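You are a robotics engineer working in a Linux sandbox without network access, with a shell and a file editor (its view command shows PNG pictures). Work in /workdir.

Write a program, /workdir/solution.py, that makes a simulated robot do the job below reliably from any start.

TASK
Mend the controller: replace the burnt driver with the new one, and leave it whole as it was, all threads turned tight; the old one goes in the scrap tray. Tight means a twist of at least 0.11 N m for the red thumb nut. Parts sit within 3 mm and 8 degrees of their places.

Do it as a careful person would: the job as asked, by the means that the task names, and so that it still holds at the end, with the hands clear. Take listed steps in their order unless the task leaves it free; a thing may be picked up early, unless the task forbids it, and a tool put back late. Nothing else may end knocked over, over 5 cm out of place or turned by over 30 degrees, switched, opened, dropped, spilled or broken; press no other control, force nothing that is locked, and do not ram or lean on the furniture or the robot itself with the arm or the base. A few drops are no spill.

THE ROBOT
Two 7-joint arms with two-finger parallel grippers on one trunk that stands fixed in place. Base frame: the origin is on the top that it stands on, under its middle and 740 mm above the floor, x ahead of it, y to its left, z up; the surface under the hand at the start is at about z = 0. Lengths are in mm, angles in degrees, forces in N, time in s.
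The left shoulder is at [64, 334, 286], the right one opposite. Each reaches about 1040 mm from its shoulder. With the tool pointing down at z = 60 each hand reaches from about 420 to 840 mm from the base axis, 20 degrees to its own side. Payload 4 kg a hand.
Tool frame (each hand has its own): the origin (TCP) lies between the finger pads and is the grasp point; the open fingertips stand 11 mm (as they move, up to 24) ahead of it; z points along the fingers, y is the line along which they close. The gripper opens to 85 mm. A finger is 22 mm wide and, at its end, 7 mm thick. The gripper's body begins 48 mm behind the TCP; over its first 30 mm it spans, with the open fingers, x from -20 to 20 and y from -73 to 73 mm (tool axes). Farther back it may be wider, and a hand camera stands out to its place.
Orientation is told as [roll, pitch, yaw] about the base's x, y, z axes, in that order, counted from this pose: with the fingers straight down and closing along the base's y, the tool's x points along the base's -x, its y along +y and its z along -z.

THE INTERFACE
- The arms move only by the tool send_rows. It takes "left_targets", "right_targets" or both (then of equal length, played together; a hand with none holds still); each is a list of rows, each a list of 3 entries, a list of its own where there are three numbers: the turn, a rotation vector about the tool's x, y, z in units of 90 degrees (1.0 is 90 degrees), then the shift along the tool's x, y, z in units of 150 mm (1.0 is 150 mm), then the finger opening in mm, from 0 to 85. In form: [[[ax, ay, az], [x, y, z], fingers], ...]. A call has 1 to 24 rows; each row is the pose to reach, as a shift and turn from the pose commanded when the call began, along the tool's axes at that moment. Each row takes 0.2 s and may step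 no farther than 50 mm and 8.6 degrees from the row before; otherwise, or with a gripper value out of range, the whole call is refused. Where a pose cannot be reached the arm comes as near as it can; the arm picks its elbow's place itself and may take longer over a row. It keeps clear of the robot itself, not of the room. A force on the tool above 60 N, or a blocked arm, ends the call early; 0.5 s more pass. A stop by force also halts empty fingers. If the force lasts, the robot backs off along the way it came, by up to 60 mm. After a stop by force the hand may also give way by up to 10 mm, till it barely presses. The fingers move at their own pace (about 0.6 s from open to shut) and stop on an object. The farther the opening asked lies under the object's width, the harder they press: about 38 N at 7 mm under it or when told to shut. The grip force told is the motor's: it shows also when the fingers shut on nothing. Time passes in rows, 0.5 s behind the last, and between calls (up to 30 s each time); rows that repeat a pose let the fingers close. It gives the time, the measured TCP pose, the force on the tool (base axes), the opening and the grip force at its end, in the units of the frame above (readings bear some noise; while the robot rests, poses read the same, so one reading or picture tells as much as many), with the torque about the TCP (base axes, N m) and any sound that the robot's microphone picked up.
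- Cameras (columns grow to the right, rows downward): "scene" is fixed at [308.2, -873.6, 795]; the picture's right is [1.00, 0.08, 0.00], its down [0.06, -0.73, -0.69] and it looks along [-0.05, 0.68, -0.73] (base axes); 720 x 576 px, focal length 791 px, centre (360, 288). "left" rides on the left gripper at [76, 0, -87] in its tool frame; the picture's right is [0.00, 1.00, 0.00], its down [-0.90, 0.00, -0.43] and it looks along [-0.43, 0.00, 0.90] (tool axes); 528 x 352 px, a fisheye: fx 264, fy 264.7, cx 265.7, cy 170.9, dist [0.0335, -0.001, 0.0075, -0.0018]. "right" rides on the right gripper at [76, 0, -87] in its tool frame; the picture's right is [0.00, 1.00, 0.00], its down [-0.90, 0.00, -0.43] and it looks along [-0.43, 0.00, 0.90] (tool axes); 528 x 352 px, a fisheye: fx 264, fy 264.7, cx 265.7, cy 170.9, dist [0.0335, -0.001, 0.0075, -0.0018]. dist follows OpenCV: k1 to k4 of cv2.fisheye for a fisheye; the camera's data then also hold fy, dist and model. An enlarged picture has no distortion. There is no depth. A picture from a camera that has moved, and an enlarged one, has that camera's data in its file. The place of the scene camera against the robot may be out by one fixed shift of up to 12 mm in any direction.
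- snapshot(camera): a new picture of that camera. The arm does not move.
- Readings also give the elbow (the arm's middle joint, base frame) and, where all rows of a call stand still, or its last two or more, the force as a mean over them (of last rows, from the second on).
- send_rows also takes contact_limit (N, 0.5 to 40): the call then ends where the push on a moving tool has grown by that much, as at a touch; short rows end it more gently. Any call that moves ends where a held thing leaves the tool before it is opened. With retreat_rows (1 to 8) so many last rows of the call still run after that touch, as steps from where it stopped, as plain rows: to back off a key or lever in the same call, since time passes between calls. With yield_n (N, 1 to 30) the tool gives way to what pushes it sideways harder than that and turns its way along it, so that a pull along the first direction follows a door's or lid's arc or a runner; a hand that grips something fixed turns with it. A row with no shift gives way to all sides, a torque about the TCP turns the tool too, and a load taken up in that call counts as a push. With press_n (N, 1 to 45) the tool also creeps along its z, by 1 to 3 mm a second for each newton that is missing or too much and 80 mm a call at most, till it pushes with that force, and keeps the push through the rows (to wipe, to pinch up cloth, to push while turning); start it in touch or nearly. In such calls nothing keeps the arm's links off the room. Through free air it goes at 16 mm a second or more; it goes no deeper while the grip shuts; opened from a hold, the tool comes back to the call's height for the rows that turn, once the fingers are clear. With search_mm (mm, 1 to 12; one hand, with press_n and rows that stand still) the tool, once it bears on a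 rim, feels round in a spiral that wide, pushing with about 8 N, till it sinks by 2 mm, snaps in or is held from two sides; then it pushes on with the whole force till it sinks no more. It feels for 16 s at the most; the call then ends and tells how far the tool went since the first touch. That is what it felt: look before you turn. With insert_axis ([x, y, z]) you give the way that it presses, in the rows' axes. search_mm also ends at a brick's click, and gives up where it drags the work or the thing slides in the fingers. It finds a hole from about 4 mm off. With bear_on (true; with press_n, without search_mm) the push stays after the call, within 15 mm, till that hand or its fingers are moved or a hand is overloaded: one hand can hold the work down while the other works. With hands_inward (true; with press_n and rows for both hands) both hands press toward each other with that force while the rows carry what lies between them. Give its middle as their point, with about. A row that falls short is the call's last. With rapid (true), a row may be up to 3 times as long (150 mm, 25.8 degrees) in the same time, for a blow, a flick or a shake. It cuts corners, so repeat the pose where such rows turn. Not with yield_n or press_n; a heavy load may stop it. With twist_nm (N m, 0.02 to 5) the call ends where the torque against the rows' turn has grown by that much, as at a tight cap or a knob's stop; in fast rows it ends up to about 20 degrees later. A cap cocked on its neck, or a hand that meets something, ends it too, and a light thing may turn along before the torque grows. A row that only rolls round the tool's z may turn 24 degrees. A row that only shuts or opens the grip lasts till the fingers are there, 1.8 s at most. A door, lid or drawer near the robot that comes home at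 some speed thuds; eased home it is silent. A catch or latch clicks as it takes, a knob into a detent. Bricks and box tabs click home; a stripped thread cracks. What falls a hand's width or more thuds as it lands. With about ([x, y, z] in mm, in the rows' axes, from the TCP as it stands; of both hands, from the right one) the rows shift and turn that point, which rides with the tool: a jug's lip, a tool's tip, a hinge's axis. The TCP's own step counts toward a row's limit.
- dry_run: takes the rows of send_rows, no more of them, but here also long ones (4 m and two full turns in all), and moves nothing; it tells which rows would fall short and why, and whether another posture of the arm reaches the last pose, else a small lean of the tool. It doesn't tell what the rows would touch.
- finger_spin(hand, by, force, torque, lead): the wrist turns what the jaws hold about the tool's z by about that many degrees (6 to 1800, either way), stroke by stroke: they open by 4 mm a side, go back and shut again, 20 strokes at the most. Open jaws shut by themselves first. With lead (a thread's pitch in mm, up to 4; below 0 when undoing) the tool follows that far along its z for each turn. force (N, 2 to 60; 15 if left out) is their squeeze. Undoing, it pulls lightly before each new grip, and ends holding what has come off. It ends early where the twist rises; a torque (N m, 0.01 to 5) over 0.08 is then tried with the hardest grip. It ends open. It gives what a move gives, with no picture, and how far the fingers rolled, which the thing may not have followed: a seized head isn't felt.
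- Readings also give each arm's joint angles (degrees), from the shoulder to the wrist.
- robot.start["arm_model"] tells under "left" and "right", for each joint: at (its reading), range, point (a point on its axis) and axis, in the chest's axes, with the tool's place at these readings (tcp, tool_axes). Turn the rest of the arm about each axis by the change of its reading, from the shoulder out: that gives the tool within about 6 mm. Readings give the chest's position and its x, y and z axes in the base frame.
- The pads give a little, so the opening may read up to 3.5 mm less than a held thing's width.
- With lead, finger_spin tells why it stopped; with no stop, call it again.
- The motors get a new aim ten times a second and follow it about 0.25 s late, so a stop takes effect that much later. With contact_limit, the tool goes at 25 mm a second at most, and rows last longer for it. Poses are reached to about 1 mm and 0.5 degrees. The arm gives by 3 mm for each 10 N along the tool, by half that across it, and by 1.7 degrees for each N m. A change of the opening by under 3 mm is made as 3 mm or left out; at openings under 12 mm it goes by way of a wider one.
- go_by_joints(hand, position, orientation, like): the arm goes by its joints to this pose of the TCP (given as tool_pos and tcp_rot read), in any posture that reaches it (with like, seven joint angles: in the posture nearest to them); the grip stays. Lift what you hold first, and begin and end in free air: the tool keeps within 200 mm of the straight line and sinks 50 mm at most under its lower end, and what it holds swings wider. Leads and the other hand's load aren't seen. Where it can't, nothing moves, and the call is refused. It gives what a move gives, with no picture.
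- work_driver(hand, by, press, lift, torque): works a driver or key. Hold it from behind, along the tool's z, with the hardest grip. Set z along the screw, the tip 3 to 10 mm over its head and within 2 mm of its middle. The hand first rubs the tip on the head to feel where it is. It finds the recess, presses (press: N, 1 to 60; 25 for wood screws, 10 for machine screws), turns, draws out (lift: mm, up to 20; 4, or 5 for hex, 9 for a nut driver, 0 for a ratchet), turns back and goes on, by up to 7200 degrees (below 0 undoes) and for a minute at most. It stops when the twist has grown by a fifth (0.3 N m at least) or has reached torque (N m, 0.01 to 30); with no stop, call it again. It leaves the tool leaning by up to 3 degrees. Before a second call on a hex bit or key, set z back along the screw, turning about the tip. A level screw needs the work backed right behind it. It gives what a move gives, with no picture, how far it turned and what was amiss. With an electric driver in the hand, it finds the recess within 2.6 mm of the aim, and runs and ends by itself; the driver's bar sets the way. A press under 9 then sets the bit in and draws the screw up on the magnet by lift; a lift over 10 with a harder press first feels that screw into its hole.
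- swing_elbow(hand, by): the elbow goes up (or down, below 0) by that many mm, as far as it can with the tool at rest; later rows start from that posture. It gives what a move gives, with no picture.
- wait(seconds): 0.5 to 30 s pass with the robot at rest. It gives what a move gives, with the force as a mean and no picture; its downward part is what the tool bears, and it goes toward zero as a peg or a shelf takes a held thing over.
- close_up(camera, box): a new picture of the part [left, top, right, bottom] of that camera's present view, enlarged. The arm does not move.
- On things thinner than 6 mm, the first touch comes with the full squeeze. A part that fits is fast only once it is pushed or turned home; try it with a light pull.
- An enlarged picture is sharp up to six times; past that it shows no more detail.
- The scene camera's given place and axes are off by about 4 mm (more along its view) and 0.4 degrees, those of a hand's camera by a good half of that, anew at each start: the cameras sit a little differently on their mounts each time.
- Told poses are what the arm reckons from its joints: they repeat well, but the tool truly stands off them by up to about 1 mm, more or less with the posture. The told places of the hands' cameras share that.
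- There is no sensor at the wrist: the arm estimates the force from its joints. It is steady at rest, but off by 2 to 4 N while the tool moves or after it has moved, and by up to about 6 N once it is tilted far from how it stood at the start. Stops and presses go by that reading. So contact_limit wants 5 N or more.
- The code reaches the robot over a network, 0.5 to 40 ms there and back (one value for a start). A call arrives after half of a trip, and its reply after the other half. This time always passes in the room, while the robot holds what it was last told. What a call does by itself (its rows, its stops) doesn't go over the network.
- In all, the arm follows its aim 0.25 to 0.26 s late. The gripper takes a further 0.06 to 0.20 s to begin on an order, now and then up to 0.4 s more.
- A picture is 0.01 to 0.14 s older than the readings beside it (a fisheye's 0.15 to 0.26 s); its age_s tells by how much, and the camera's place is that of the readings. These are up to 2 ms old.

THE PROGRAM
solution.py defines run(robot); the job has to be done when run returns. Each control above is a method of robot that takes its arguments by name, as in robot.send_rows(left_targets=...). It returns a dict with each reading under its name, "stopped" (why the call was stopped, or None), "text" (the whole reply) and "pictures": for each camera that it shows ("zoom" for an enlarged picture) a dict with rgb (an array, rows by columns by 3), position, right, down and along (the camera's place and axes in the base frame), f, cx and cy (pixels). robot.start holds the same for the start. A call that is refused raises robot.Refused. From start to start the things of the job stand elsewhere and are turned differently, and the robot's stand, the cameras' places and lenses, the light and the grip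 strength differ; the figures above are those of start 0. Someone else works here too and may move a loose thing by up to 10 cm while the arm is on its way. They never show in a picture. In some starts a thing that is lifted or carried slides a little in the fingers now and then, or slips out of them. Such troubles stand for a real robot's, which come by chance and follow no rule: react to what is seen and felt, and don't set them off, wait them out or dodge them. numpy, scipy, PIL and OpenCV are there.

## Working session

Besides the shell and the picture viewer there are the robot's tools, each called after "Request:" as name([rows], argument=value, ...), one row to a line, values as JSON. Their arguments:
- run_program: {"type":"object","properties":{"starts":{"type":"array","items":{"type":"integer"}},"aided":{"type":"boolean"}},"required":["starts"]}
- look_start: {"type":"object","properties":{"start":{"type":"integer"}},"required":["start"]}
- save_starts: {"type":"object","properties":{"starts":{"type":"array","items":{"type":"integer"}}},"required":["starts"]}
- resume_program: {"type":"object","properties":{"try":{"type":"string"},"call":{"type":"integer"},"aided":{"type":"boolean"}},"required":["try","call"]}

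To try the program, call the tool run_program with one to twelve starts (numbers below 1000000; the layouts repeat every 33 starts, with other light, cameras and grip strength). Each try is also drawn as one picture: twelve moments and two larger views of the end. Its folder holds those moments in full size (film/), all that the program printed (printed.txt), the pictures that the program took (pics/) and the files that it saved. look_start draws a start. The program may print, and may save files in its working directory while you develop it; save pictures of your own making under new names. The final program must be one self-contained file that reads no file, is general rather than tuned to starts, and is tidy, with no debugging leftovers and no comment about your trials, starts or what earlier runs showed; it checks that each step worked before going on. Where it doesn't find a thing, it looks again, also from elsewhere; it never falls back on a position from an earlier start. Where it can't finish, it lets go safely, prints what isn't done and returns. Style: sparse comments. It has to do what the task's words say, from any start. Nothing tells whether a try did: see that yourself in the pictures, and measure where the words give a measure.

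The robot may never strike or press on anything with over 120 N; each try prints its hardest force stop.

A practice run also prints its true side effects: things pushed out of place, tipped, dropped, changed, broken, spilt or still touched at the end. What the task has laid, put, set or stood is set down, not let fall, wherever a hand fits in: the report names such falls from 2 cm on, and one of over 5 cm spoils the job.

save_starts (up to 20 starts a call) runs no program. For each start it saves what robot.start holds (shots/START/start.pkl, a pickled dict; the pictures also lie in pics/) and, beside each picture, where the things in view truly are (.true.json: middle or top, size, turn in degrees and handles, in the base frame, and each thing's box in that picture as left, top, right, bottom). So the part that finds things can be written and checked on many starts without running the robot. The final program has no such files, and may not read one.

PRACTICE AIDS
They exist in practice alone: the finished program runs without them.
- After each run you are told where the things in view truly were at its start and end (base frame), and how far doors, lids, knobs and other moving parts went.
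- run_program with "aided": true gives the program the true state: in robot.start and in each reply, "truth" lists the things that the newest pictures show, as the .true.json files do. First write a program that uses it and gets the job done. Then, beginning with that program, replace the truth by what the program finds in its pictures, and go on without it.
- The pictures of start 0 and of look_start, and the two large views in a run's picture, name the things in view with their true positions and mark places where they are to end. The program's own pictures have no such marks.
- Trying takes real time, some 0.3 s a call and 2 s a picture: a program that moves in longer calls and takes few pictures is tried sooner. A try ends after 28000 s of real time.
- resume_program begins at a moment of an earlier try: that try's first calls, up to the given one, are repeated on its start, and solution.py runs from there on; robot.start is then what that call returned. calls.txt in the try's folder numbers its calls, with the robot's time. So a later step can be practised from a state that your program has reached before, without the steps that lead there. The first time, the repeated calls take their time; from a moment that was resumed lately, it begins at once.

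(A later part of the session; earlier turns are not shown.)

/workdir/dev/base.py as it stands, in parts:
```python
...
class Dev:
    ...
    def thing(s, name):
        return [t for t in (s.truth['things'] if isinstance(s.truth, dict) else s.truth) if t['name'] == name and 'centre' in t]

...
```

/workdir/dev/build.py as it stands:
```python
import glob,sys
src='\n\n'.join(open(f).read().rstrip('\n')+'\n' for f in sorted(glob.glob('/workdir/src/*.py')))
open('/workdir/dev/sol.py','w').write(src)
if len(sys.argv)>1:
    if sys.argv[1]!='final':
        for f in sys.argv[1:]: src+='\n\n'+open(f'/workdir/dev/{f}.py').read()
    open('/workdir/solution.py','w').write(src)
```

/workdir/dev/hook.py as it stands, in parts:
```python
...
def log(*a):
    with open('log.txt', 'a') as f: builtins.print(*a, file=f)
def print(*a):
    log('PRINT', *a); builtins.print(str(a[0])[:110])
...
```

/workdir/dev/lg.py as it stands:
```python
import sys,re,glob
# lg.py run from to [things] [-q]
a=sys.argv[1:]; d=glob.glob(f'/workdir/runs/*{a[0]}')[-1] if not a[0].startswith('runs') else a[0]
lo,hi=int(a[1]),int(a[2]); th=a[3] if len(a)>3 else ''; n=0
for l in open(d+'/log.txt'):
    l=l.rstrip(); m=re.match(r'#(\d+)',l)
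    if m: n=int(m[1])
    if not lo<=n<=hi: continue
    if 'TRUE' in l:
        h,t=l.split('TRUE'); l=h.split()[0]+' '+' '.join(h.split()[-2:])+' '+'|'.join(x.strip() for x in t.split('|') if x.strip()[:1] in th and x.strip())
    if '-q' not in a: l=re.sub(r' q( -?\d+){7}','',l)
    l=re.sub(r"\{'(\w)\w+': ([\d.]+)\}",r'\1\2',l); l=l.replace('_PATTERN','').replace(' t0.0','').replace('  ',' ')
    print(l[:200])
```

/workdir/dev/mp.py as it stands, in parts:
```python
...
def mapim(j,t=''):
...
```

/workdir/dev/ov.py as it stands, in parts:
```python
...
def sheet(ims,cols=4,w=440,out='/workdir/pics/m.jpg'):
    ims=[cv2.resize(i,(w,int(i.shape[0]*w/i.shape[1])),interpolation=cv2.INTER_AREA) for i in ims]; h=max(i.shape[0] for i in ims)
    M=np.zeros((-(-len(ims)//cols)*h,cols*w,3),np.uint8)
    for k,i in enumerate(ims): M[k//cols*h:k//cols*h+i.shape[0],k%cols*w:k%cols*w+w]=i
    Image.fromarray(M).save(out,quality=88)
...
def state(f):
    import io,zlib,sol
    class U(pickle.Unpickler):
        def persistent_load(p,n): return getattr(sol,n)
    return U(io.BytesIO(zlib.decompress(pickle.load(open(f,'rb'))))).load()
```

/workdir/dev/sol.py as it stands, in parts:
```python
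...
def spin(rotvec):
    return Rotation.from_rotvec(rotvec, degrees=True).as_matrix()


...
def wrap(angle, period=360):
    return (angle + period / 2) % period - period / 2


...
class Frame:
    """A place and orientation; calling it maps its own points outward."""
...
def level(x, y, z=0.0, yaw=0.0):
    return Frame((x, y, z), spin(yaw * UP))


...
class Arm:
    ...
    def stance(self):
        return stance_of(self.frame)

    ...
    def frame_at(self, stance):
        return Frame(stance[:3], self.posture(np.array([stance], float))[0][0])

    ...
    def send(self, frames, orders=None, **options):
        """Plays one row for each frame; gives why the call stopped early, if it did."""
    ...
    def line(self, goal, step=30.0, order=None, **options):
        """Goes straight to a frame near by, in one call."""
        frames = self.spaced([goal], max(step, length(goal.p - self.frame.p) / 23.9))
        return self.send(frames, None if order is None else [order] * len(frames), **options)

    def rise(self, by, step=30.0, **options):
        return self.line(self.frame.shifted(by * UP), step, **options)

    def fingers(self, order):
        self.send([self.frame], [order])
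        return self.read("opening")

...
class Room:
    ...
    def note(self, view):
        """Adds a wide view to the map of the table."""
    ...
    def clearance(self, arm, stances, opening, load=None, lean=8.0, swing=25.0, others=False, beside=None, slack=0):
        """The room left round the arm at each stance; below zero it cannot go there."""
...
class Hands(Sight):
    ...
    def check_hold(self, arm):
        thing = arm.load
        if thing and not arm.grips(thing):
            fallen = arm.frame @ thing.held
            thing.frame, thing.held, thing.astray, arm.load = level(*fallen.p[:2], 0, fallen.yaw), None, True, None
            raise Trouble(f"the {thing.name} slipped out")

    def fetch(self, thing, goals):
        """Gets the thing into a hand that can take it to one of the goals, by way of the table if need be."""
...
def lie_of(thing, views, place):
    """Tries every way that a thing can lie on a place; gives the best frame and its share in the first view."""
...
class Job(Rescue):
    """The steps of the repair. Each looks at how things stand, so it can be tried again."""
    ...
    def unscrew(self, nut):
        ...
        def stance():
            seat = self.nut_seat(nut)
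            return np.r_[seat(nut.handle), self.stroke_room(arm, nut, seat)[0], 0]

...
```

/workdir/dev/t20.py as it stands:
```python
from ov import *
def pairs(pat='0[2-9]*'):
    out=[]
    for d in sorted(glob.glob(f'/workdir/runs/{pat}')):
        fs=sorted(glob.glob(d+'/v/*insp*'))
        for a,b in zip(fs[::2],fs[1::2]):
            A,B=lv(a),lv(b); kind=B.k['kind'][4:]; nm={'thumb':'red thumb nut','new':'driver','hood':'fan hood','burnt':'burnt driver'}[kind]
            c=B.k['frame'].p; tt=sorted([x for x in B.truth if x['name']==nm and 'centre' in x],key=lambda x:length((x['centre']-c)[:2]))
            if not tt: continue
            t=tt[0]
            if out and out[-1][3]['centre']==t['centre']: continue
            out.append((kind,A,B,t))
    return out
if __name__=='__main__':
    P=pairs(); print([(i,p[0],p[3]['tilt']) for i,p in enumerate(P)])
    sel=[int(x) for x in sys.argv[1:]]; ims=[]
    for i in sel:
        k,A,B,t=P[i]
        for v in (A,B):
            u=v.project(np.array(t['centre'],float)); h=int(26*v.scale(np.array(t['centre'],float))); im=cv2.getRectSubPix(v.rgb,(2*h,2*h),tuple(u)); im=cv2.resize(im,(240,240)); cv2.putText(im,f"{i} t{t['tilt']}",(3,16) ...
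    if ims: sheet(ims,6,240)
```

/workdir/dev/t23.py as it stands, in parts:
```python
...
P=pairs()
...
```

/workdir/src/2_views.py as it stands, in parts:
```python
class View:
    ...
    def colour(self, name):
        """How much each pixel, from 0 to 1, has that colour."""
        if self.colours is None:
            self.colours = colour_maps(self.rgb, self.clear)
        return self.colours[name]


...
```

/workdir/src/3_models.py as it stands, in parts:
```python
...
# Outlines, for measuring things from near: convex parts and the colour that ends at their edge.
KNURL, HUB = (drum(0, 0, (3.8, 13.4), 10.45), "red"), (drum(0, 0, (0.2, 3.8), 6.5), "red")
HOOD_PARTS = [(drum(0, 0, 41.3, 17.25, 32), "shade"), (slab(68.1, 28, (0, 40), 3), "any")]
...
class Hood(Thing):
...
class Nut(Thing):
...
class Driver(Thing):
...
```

```bash
cd /workdir/dev && sed -i 's/(3.8, 13.4), 10.45), "red"), (drum(0, 0, (0.2, 3.8)/(4.2, 13.4), 10.45), "red"), (drum(0, 0, (0.2, 4.2)/' ../src/3_models.py && python3 build.py && cat > t24.py <<'E'
from t23 import *
def one(i):
    k,A,B,t=P[i]; thing={'thumb':Nut(0),'new':Driver('d','purple'),'hood':Hood(),'burnt':Driver('b','dark')}[k]; thing.astray=True
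    f,s=lie_of(thing,(A,B),level(*t['centre'][:2],0,t['yaw']+3)); return f"{k[0]}{t['tilt']}/{f.tilt:.0f}:{wrap(f.yaw-t['yaw'],180):.0f}:{s:.2f}"
with Pool() as p: print(*p.map(one,range(0,len(P))))
E
python3 t24.py; cat > drops.py <<'E'
def _steps(s):
    rng = np.random.default_rng(int(abs(s.arms[0].frame.p[0]) * 10)); thing = s.nuts[0] if rng.random() < NUT_SHARE else s.spare
    def drop():
        arm = s.fetch(thing, None)
        arm.rise(rng.uniform(35, 70)); arm.line(arm.frame @ Frame((0, 0, 0), spin((0, rng.uniform(-25, 25), 0))))
        arm.fingers(45); arm.send([arm.frame] * 3); arm.line(arm.frame_at(np.r_[arm.stance[:4], 0]))
        try: s.check_hold(arm)
        except Trouble: pass
    return [('survey', s.survey)] + [('off', lambda: s.unscrew(thing))] * (thing is not s.spare) + [('drop', drop)] * 5 + [('end', lambda: 0)]
Job.steps = _steps
NUT_SHARE = 0.5
E
python3 build.py hook drops
```

```text
t180/180:43:1.00 t180/180:63:1.00 t180/180:43:1.00 t180/180:64:1.00 t180/180:-76:1.00 t90/90:-0:0.86 t180/180:-37:1.00 t180/180:2:1.00 t180/180:24:1.00 t180/180:-56:1.00 t180/180:-37:1.00 t180/180:-17:1.00 t90/90:0:0.86 t180/180:-37:1.00 t180/180:-17:1.00 t180/180:43:1.00 t180/180:43:1.00 t180/180:43:1.00 n0/0:-0:0.98 n180/180:-0:0.96 n106/106:-0:0.90 t0/0:-37:1.00 t90/90:-1:0.90 t90/90:0:0.92 t0/0:-36:1.00 t180/180:84:1.00 t180/180:63:1.00 t180/180:3:1.00 n106/106:-0:0.88 n0/0:-0:0.97 n106/106:-1:0.79 n106/106:-1:0.50 n0/0:-1:0.95 n106/106:0:0.68 t180/180:2:1.00 t90/90:1:0.92 t90/90:1:0.88 t90/90:0:0.88 t0/0:-77:1.00 h0/0:-0:0.99
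```

Request:
run_program(starts=[2,4,24,5,8,29], aided=true)

```text
start 2: the program ran to its end; ended at 509 s after 255 calls; force stops 0; side effects: none; picture: runs/028_start2/film.png
truly, at the start (base frame, mm): plotter controller middle [297.0, 413.0, 33.0], turned -115.0 degrees; fan hood middle [297.0, 413.0, 36.0], turned -115.0 degrees; driver middle [250.0, 174.0, 11.0], turned -141.0 degrees; red thumb nut middle [321.0, 463.0, 63.0], turned -115.0 degrees; red thumb nut middle [273.0, 362.0, 63.0], turned -115.0 degrees; scrap tray top [156.0, 125.0, 4.0], turned 115.0 degrees; leaflet middle [388.0, 79.0, 133.0], turned -130.0 degrees; scrap tray middle [156.0, 125.0, 14.0], turned 115.0 degrees
truly, at the end (base frame, mm): plotter controller middle [297.0, 412.0, 33.0], turned -115.0 degrees; fan hood middle [297.0, 412.0, 36.0], turned -115.0 degrees; driver middle [250.0, 174.0, 11.0], turned -141.0 degrees; red thumb nut middle [321.0, 463.0, 63.0], turned -115.0 degrees; red thumb nut middle [447.0, 556.0, 7.0], turned -161.0 degrees; scrap tray top [156.0, 125.0, 4.0], turned 115.0 degrees
drop: the thumb nut slipped out
The controller is mended.

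start 4: the program ran to its end; ended at 395 s after 219 calls; force stops 0; side effects: none; picture: runs/028_start4/film.png
truly, at the start (base frame, mm): plotter controller middle [132.0, 133.0, 33.0], turned -163.0 degrees; fan hood middle [132.0, 133.0, 36.0], turned -163.0 degrees; driver middle [157.0, 38.0, 11.0], turned 28.0 degrees; red thumb nut middle [186.0, 149.0, 63.0], turned -163.0 degrees; red thumb nut middle [79.0, 117.0, 63.0], turned -163.0 degrees; scrap tray top [225.0, -75.0, 4.0], turned -90.0 degrees; leaflet middle [472.0, 164.0, 133.0], turned -77.0 degrees; scrap tray middle [225.0, -75.0, 14.0], turned -90.0 degrees
truly, at the end (base frame, mm): plotter controller middle [132.0, 130.0, 33.0], turned -161.0 degrees; fan hood middle [131.0, 130.0, 36.0], turned -161.0 degrees; driver middle [157.0, 38.0, 11.0], turned 28.0 degrees; red thumb nut middle [185.0, 148.0, 63.0], turned -161.0 degrees; red thumb nut middle [280.0, -191.0, 7.0], turned 129.0 degrees; scrap tray top [225.0, -75.0, 4.0], turned -90.0 degrees; scrap tray middle [225.0, -75.0, 14.0], turned -90.0 degrees; spares holder middle [95.0, -65.0, 6.0], turned -90.0 degrees; leaflet middle [472.0, 164.0, 133.0], turned -77.0 degrees
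The controller is mended.

start 24: the program ran to its end; ended at 420 s after 223 calls; force stops 0; side effects: none; picture: runs/028_start24/film.png
truly, at the start (base frame, mm): plotter controller middle [194.0, -109.0, 33.0], turned -46.0 degrees; fan hood middle [194.0, -109.0, 36.0], turned -46.0 degrees; driver middle [312.0, -574.0, 11.0], turned 58.0 degrees; red thumb nut middle [155.0, -69.0, 63.0], turned -46.0 degrees; red thumb nut middle [233.0, -150.0, 63.0], turned -46.0 degrees; scrap tray top [238.0, -320.0, 4.0], turned -109.0 degrees; leaflet middle [334.0, 7.0, 133.0], turned -46.0 degrees; spares holder middle [325.0, -474.0, 6.0], turned -45.0 degrees; scrap tray middle [238.0, -320.0, 14.0], turned -109.0 degrees
truly, at the end (base frame, mm): plotter controller middle [193.0, -109.0, 33.0], turned -46.0 degrees; fan hood middle [193.0, -109.0, 36.0], turned -46.0 degrees; driver middle [312.0, -574.0, 11.0], turned 58.0 degrees; red thumb nut middle [-129.0, -92.0, 7.0], turned 105.0 degrees; red thumb nut middle [232.0, -149.0, 63.0], turned -46.0 degrees; scrap tray top [238.0, -320.0, 4.0], turned -109.0 degrees; scrap tray middle [238.0, -320.0, 14.0], turned -109.0 degrees; leaflet middle [334.0, 7.0, 133.0], turned -46.0 degrees
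The controller is mended.

start 5: the program ran to its end; ended at 505 s after 257 calls; force stops 0; side effects: none; picture: runs/028_start5/film.png
truly, at the start (base frame, mm): plotter controller middle [325.0, 297.0, 33.0], turned -75.0 degrees; fan hood middle [325.0, 297.0, 36.0], turned -75.0 degrees; driver middle [238.0, 149.0, 11.0], turned -130.0 degrees; red thumb nut middle [311.0, 352.0, 63.0], turned -75.0 degrees; red thumb nut middle [339.0, 243.0, 63.0], turned -75.0 degrees; scrap tray top [128.0, 111.0, 4.0], turned -76.0 degrees; leaflet middle [468.0, 80.0, 133.0], turned -137.0 degrees; scrap tray middle [128.0, 111.0, 14.0], turned -76.0 degrees
truly, at the end (base frame, mm): plotter controller middle [325.0, 297.0, 33.0], turned -75.0 degrees; fan hood middle [325.0, 297.0, 36.0], turned -75.0 degrees; driver middle [473.0, 473.0, 11.0], turned -81.0 degrees; red thumb nut middle [311.0, 352.0, 63.0], turned -75.0 degrees; red thumb nut middle [339.0, 243.0, 63.0], turned -75.0 degrees; scrap tray top [128.0, 111.0, 4.0], turned -76.0 degrees; leaflet middle [468.0, 80.0, 133.0], turned -137.0 degrees; scrap tray middle [128.0, 111.0, 14.0], turned -76.0 degrees
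drop: the new driver slipped out
The controller is mended.

start 8: the program ran to its end; ended at 774 s after 434 calls; force stops 4, the hardest at 98 N; side effects: ctl driver y on the floor; picture: runs/028_start8/film.png
truly, at the start (base frame, mm): plotter controller middle [143.0, -44.0, 33.0], turned 104.0 degrees; fan hood middle [143.0, -44.0, 36.0], turned 104.0 degrees; driver middle [225.0, 201.0, 11.0], turned -91.0 degrees; red thumb nut middle [156.0, -98.0, 63.0], turned 104.0 degrees; red thumb nut middle [129.0, 10.0, 63.0], turned 104.0 degrees; scrap tray top [55.0, 150.0, 4.0], turned 2.0 degrees; spares holder middle [155.0, 215.0, 6.0], turned 90.0 degrees
truly, at the end (base frame, mm): plotter controller middle [143.0, -44.0, 33.0], turned 104.0 degrees; fan hood middle [143.0, -44.0, 36.0], turned 104.0 degrees; driver middle [553.0, 499.0, -730.0], turned 133.0 degrees; red thumb nut middle [156.0, -98.0, 63.0], turned 104.0 degrees; red thumb nut middle [129.0, 10.0, 63.0], turned 104.0 degrees; scrap tray top [55.0, 150.0, 4.0], turned 2.0 degrees; leaflet middle [-198.0, -76.0, 133.0], turned 90.0 degrees
drop: the new driver slipped out
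drop: the new driver is nowhere to be seen
drop: the left arm does not get there
drop: the new driver is nowhere to be seen
drop: the new driver is nowhere to be seen
drop: the new driver is nowhere to be seen
drop: the new driver is nowhere to be seen
drop: the new driver is nowhere to be seen
Not done: drop; drop; end

start 29: the program ran to its end; ended at 2499 s after 960 calls; force stops 0; side effects: none; picture: runs/028_start29/film.png
truly, at the start (base frame, mm): plotter controller middle [153.0, -121.0, 33.0], turned -92.0 degrees; fan hood middle [153.0, -121.0, 36.0], turned -92.0 degrees; driver middle [432.0, -516.0, 11.0], turned 11.0 degrees; red thumb nut middle [154.0, -65.0, 63.0], turned -92.0 degrees; red thumb nut middle [151.0, -177.0, 63.0], turned -92.0 degrees; scrap tray top [356.0, -282.0, 4.0], turned -78.0 degrees; leaflet middle [440.0, -73.0, 133.0], turned -47.0 degrees; spares holder middle [325.0, -474.0, 6.0], turned -45.0 degrees; scrap tray middle [356.0, -282.0, 14.0], turned -78.0 degrees
truly, at the end (base frame, mm): plotter controller middle [153.0, -121.0, 33.0], turned -92.0 degrees; fan hood middle [153.0, -121.0, 36.0], turned -92.0 degrees; driver middle [-58.0, 16.0, 11.0], turned -175.0 degrees; red thumb nut middle [154.0, -65.0, 63.0], turned -92.0 degrees; red thumb nut middle [151.0, -177.0, 63.0], turned -92.0 degrees; scrap tray top [356.0, -282.0, 4.0], turned -78.0 degrees
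drop: the left arm has no clear way there
drop: the new driver cannot be stood up again
drop: the new driver cannot be stood up again
drop: the new driver cannot be stood up again
drop: the left arm has no clear way there
drop: the right arm does not get there
drop: the right arm has no clear way there
drop: the right arm does not get there
drop: the right arm does not get there
drop: the right arm does not get there
drop: the right arm does not get there
Not done: drop; drop; end
```

```bash
cd /workdir && cat > dev/ins.sh <<'E'
for s in "$@"; do echo "== $s"; awk '/^#/{n=$1} /INSPECT/{print n,$0} /PRINT|=====/{print n,$0}' /workdir/runs/$s/log.txt | sed -E 's/ +INSPECT [a-z ]+(True|False) /\1 /; s/True/ /; s/(\.[0-9]) / /g; s/ yaw -?[0-9.]+//g; s/ share//; s/tilt /t/g; s/PRINT [a-z ]*: the//; s/=====//' | head -${N:-40} | tr '\n' ';'; echo; done
E
bash dev/ins.sh 028_start2 028_start4 028_start24 028_start5 028_start8 028_start29
```

```text
== 028_start2
  survey;#11  off;#58  drop;#69  drop;#76  385 320 6 t0 1.00 true 385 321 7 t0;#87  drop;#97  399 311 6 t0 1.00 true 399 312 7 t0;#110  drop;#117  369 329 6 t180 1.00 true 369 330 7 t180;#130  thumb nut slipped out;#139  438 545 6 t180 1.00 true 440 545 7 t180;#159  438 576 14 t91 1.00 true 438 576 11 t90;#179  434 579 6 t0 1.00 true 436 579 7 t0;#190  drop;#197  428 618 6 t180 1.00 true 428 618 7 t180;#217  456 538 10 t90 1.00 true 456 539 10 t90;#237  452 534 6 t0 1.00 true 452 534 7 t0;#248  end;#255  446 556 6 t0 1.00 true 447 556 7 t0;#255 PRINT The controller is mended.;
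== 028_start4
  survey;#12  off;#58  drop;#69  drop;#76  306 69 6 t0 1.00 true 306 69 7 t0;#87  drop;#94  306 77 6 t0 1.00 true 306 78 7 t0;#105  drop;#112  317 34 6 t180 1.00 true 317 34 7 t180;#134  335 -32 6 t0 1.00 true 336 -33 7 t0;#145  drop;#152  303 -59 6 t180 1.00 true 303 -60 7 t180;#173  331 19 10 t90 1.00 true 332 20 11 t90;#201  257 -195 6 t0 1.00 true 258 -197 7 t0;#212  end;#219  278 -189 6 t0 1.00 true 280 -191 7 t0;#219 PRINT The controller is mended.;
== 028_start24
  survey;#15  off;#64  drop;#75  drop;#85  397 -223 6 t0 1.00 true 396 -222 7 t0;#97  drop;#104  327 -286 6 t0 1.00 true 326 -286 7 t0;#115  drop;#122  344 -282 6 t0 1.00 true 343 -281 7 t0;#133  drop;#140  328 -291 14 t92 1.00 true 328 -291 11 t90;#174  -188 55 10 t90 1.00 true -190 56 10 t90;#205  -143 -83 6 t0 1.00 true -143 -84 7 t0;#216  end;#223  -129 -91 6 t0 1.00 true -129 -92 7 t0;#223 PRINT The controller is mended.;
== 028_start5
  survey;#9  drop;#24  drop;#31  255 181 12 t106 0.67 true 255 180 12 t106;#39  new driver slipped out;#45  81 -115 9 t106 0.77 true 81 -117 10 t106;#77  -71 142 11 t0 0.99 true -70 142 11 t0;#88  drop;#95  -71 145 11 t0 0.97 true -72 145 11 t0;#106  drop;#113  -56 162 9 t106 0.88 true -57 162 10 t106;#139  219 181 9 t106 0.84 true 218 180 10 t106;#170  -90 124 11 t0 0.95 true -91 123 11 t0;#181  drop;#190  -170 80 11 t180 0.72 true -171 80 11 t180;#219  475 462 9 t106 0.84 true 475 463 10 t106;#239  473 473 11 t0 0.94 true 473 473 11 t0;#250  end;#257  473 472 11 t0 0.94 true 473 473 11 t0;#257 PRINT The controller is mended.;
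== 028_start8
  survey;#13  drop;#27  drop;#35  219 248 10 t135 0.66 true 221 249 11 t133;#62  256 -198 11 t180 0.92 true 257 -199 11 t180;#83  244 -197 11 t180 0.93 true 245 -198 11 t180;#104  242 -198 11 t180 0.92 true 242 -198 11 t180;#125  244 -200 11 t180 0.93 true 245 -200 11 t180;#146  246 -197 11 t180 0.88 true 246 -197 11 t180;#167  247 -197 11 t180 0.92 true 248 -198 11 t180;#188  244 -197 11 t180 0.92 true 244 -197 11 t180;#194  new driver slipped out;#201  204 -198 11 t0 0.94 true 204 -198 11 t0;#213  drop;#220False 238 -64 11 t0 0.00 true 243 -59 12 t106;#241  new driver is nowhere to be seen;#247  243 -59 12 t106 0.63 true 243 -59 12 t106;#267  278 89 12 t106 0.78 true 278 89 12 t106;#288  281 34 11 t0 0.92 true 281 35 11 t0;#300  drop;#336  left arm does not get there;#359  new driver is nowhere to be seen;#377  new driver is nowhere to be seen;#395  new driver is nowhere to be seen;#413  new driver is nowhere to be seen;#434  new driver is nowhere to be seen;#434 PRINT Not done: drop; drop; end;
== 028_start29
  survey;#11  drop;#27  drop;#34  304 -618 10 t135 0.76 true 304 -619 11 t133;#43  left arm has no clear way there;#67  -117 -114 11 t180 0.87 true -117 -114 11 t180;#102  -104 101 11 t180 0.82 true -105 101 11 t180;#133  -89 -117 11 t180 0.82 true -90 -118 11 t180;#163  -87 117 11 t180 0.82 true -87 118 11 t180;#188  -85 -117 11 t180 0.81 true -86 -118 11 t180;#217  -86 118 11 t180 0.86 true -87 119 11 t180;#243  -85 -118 11 t180 0.82 true -87 -119 11 t180;#273  -87 117 11 t180 0.84 true -88 118 11 t180;#286  new driver cannot be stood up again;#300  -83 -116 11 t180 0.80 true -84 -117 11 t180;#329  -227 23 11 t180 0.74 true -229 23 11 t180;#358  -105 99 11 t180 0.87 true -106 100 11 t180;#384  -88 -117 11 t180 0.82 true -89 -118 11 t180;#413  -86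 118 11 t180 0.85 true -87 119 11 t180;#442  -85 -118 11 t180 0.83 true -86 -119 11 t180;#472  -89 116 11 t180 0.85 true -90 117 11 t180;#499  -87 -118 11 t180 0.81 true -88 -118 11 t180;#512  new driver cannot be stood up again;#527  -89 116 11 t180 0.86 true -90 117 11 t180;#553  -86 -118 11 t180 0.81 true -87 -119 11 t180;#589  -80 121 11 t180 0.83 true -81 123 11 t180;#614  -85 -120 11 t180 0.81 true -86 -121 11 t180;#643  -87 118 11 t180 0.87 true -88 118 11 t180;#667  -84 -115 11 t180 0.93 true -86 -116 11 t180;#694  -104 100 11 t180 0.93 true -106 100 11 t180;#720  -87 -118 11 t180 0.81 true -88 -119 11 t180;#733  new driver cannot be stood up again;#747  -87 117 11 t180 0.82 true -88 118 11 t180;#773  -82 -118 11 t180 0.80 true -83 -119 11 t180;#802  -50 117 11 t180 0.84 true -51 118 11 t180;#829  -61 -127 12 t106 0.82 true -62 -128 12 t106;#838  left arm has no clear way there;#858  -106 -87 11 t0 0.94 true -107 -88 11 t0;#870  drop;#878  -106 -87 11 t0 0.94 true -108 -87 11 t0;
```

```bash
cd /workdir && f() { python3 dev/lg.py $@ | grep -v "spot\|match" | sed 's/ Tz [-0-9.]* / /; s/travel\///; s/STOP stopped in/STOP/; s/([a-z]* hand)//' | cut -c1-165; }; f 028_start2 124 130 N; f 028_start5 35 39 D; grep -n "STOP" runs/028_start8/log.txt | grep -v "as much as was asked" | sed 's/ Tz [-0-9.]* / /' | cut -c1-260; f 028_start8 218 220 D
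```

```text
#124 t265.4 pick_fallen/descend l1 p 377.8 336.0 47.8 r -0.2 -42.1 -140.0 F -0.7 -1.3 1.6 o38.0 g0.0
#125 t267.2 pick_fallen/descend l6 c9 p 378.0 335.9 25.6 r -0.2 -42.1 -140.0 F -0.6 -2.0 0.9 o37.6 g0.0
#126 t268.8 grasp/fingers l1 p 378.1 335.9 25.8 r -0.2 -42.1 -140.0 F -0.4 -1.9 0.8 o20.4 g21.4
#127 t270.9 lift/rise l8 c30 p 377.7 336.2 50.0 r -0.2 -42.1 -140.0 F -0.4 -1.3 1.5 o20.4 g21.0
#128 snapshot scene N 321 463 63 y-115 t0|N 369 329 31 y118 t180
#129 t288.1 follow l12 p 380.2 340.6 129.7 r 0.1 8.5 -108.2 F -1.2 0.4 -1.2 o20.4 g21.1
#130 t291.3 follow l12 p 466.7 521.9 39.3 r -0.5 49.9 -60.4 F -2.2 -0.6 0.9 o16.4 g0.0 STOP row 12 : the held thing left the tool; the commanded pose is now the m
PRINT drop: the thumb nut slipped out
#35 t52.2 pick_fallen/descend r8 c9 p 253.8 181.5 26.8 r 0.1 0.1 -174.1 F -0.5 1.0 1.6 o42.8 g0.0
#36 t53.4 grasp/fingers r1 p 253.7 181.3 27.7 r 0.1 0.1 -174.1 F -0.3 1.1 1.1 o20.8 g37.7
#37 t55.5 lift/rise r8 c30 p 253.0 182.0 51.8 r 0.1 0.1 -174.1 F 0.8 0.3 0.6 o20.8 g38.0
#38 snapshot scene D 255 182 37 y95 t106
#39 t65.2 follow r22 p 44.7 -96.9 129.1 r -0.2 0.2 169.7 F -0.5 1.7 -0.4 o8.0 g0.1 STOP row 17 : the held thing left the tool; the commanded pose is now the measu
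PRINT drop: the new driver slipped out
236:#194 t426.3 lift/rise l8 {'contact_limit': 30} p 255.8 -197.5 50.4 r 0.0 -41.8 -179.5 F 0.6 0.2 -2.3 o8.9 g0.1 q 48 69 -13 52 -21 85 -49 STOP stopped in row 8 (left hand): the held thing left the tool; the commanded pose is now the measured one 
407:#325 t647.3 travel/follow l14  p -312.8 89.8 225.1 r 6.4 -1.3 -115.2 F -2.2 1.2 -2.7 o85.3 g1.2 q 121 32 -48 90 30 74 120 STOP stopped in row 14 (left hand): the force on the tool passed its limit at 98 N (the readings are from after the stop); the command
410:#328 t650.9 travel/follow l4  p -315.9 92.7 226.9 r 4.2 -2.3 -115.9 F -0.2 1.5 -0.9 o84.8 g0.2 q 137 24 -20 92 14 66 134 STOP stopped in row 3 (left hand): the force on the tool passed its limit at 78 N (the readings are from after the stop); the commanded
413:#331 t653.6 travel/follow l4  p -317.5 92.9 227.4 r 3.9 -3.2 -116.4 F -0.2 3.9 -4.2 o84.8 g0.0 q 138 24 -19 93 14 65 135 STOP stopped in row 3 (left hand): the force on the tool passed its limit at 84 N (the readings are from after the stop); the commanded
416:#334 t656.3 travel/follow l4  p -318.5 92.5 226.5 r 4.5 -3.9 -116.9 F -0.4 1.4 -4.1 o84.8 g0.0 q 138 24 -19 93 15 64 134 STOP stopped in row 3 (left hand): the force on the tool passed its limit at 87 N (the readings are from after the stop); the commanded
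#218 close_up left D 243 -59 12 y130 t106
#219 t461.0 follow l4 p 250.2 -108.5 128.6 r 0.1 -0.3 104.9 F -0.7 3.1 -4.1 o84.8 g0.0
#220 close_up left D 243 -59 12 y130 t106
  INSPECT new driver False 238.8 -64.7 11.0 tilt 0 yaw 91 share 0.00 true 243 -59 12 tilt 106 yaw 130.0
```

```bash
cd /workdir && cat dev/mp.py; grep -m3 LEAFLET runs/028_start8/log.txt; python3 dev/lg.py 028_start8 301 325 L | grep -v "spot\|match\|raise_el" | sed 's/ F .*//' | cut -c1-100 | tail -12
```

```text
from fake import *
def mapim(j,t=''):
    r=j.room; im=np.zeros((*r.table.shape,3),np.uint8); im[r.table]=(60,90,60); im[r.bare]=(110,170,110); im=cv2.resize(im,None,fx=3,fy=3,interpolation=cv2.INTER_NEAREST)
    px=lambda p:((np.atleast_2d(p)[:,1::-1]-r.cells[0,0,1::-1])/2+1).astype(np.int32)
    for th in j.things:
        if th.frame is not None: cv2.polylines(im,[cv2.convexHull(px(th.frame(th.box())))],True,(255,255,0),1)
    if r.leaflet: cv2.polylines(im,[cv2.convexHull(px(r.leaflet(LEAFLET)))],True,(255,255,255),1)
    for b in r.fixed: cv2.circle(im,tuple(map(int,px(b)[0])),int(b[3]/2),(255,80,80),1)
    for a in j.arms:
        for b in a.balls(): cv2.circle(im,tuple(map(int,px(b)[0])),int(b[3]/2),(80,120,255),1)
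    n,d=r.walls; out=((r.cells@n.T)>d).any(-1); im[cv2.resize(out.astype(np.uint8),None,fx=3,fy=3,interpolation=0)>0]+=np.uint8([70,0,0])
    im=np.ascontiguousarray(im[::-1,::-1][120:-150]); cv2.putText(im,t,(5,25),0,.9,(255,255,255),2); return im
if __name__=='__main__':
    sheet([mapim(load(d),d) for d in sys.argv[1:]]+[np.array(Image.open(f'/workdir/shots/{int(d.split("start")[1])%33}/pics/000_scene.png').convert('RGB'))[:504] for d in sys.argv[1:]],len(sys.argv)-1,600)
   match LEAFLET_PATTERN -183.0 -72.0 0.0 y90.0 t0.0 0.70
   match LEAFLET_PATTERN -186.5 -70.5 0.0 y90.0 t0.0 0.70
#312 t618.2 travel/follow r8 p 273.8 88.6 337.6 r 0.3 0.2 -64.1
#313 t620.3 travel/follow r8 p 269.0 61.2 371.5 r 0.1 0.0 -10.5
#315 snapshot right 
#316 t624.9 travel/follow r4 p 150.3 70.6 357.9 r -0.1 -0.1 11.5
#317 snapshot right 
#318 t629.1 travel/follow r14 p -104.4 -166.2 321.6 r 0.1 0.1 7.4
#319 snapshot right L -191 -75 133 y90 t0
#320 t630.8 travel/follow r4 p -165.0 -200.1 390.8 r 0.2 0.1 22.4
#321 t635.5 travel/follow l14 p 297.1 374.6 393.7 r -0.1 0.1 103.6
#322 t638.9 travel/follow l14 p 130.6 106.8 403.0 r 0.1 -0.1 5.7
#323 t642.4 travel/follow l14 p -162.9 194.6 408.1 r -0.2 0.0 -87.7
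#325 t647.3 travel/follow l14 p -312.8 89.8 225.1 r 6.4 -1.3 -115.2
```

View /workdir/runs/028_start8/film.png

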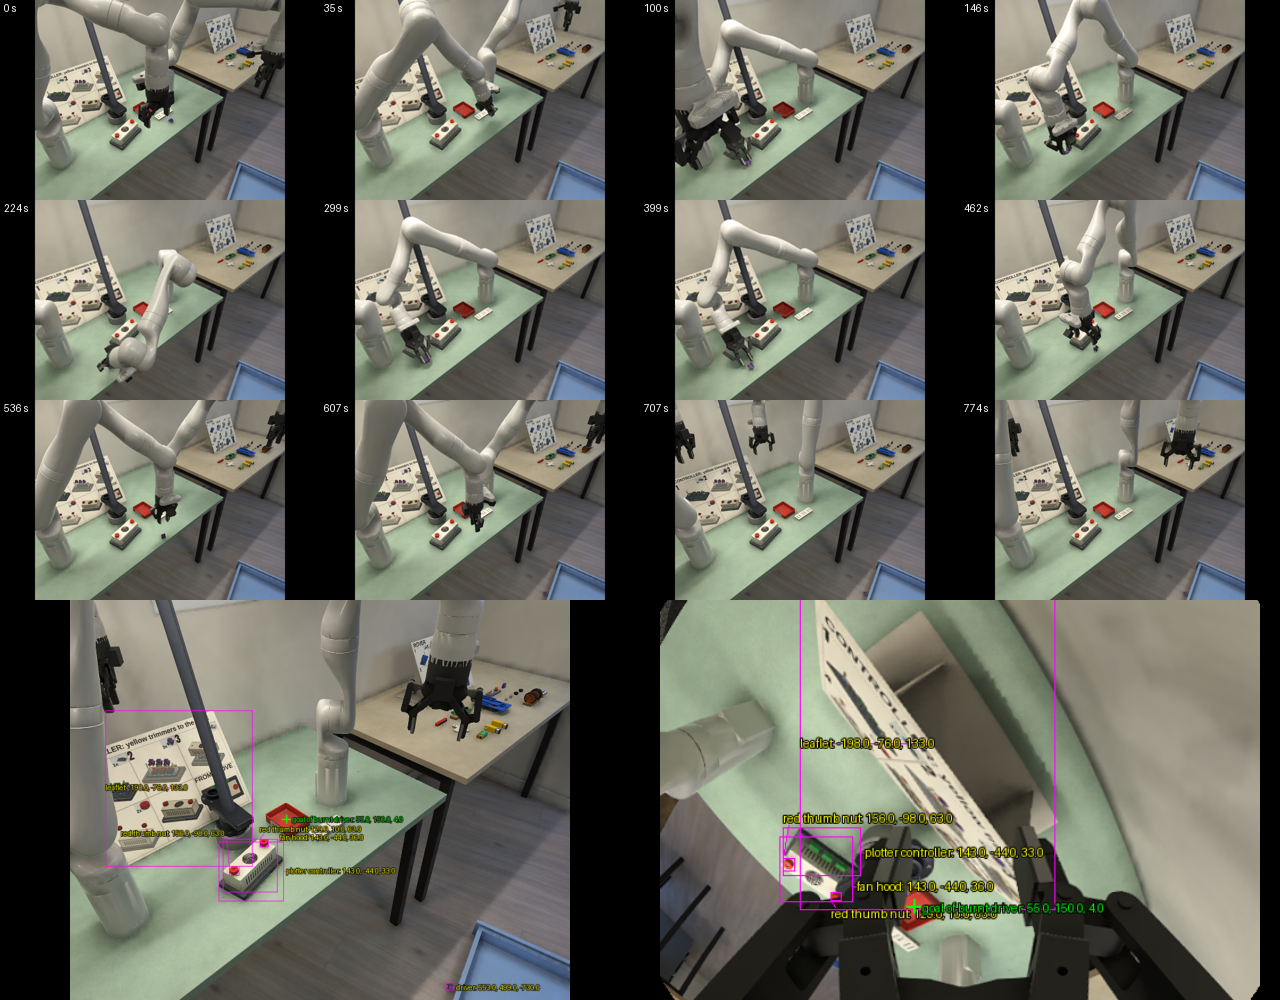

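```bash
cd /workdir/dev && cat > t25.py <<'E'
from mp import *
fs=sorted(glob.glob('/workdir/runs/028_start8/state_*.pkl'),key=lambda s:int(s.split('_')[-1][:-4]))
ims=[]
for f in (fs[1],fs[-1]):
    j=state(f); r=j.room; print(f[-12:],r.walls[1].round(), r.clearance(j.arms[0],np.array([-313,90,205,-115,0.]),85))
j.room.__class__=Room
for f in sorted(glob.glob('/workdir/runs/028_start8/v/03[01]*')):
    v=lv(f); j.room.note(v); print(f[-14:],j.room.walls[1][7].round())
ims=[mapim(j),v.rgb,np.uint8(np.dstack([v.colour('table')]*3)*255)]
print(r.clearance(j.arms[0],np.array([-313,90,205,-115,0.]),85))
sheet(ims,3,520)
E
python3 t25.py
```

```text
state_13.pkl [565. 545. 524. 501. 477. 451. 424. 396. 380. 362. 344. 325. 305. 284. 283.] [-57.42]
tate_300.pkl [587. 564. 539. 513. 486. 460. 435. 408. 387. 397. 422. 447. 470. 492. 513.] [-5.52]
/0302_wide.pkl 408.0
0303_scene.pkl 408.0
/0305_wide.pkl 408.0
/0307_wide.pkl 408.0
/0309_wide.pkl 408.0
/0311_wide.pkl 408.0
/0315_wide.pkl 408.0
/0317_wide.pkl 408.0
/0319_wide.pkl 408.0
[-5.52]
```

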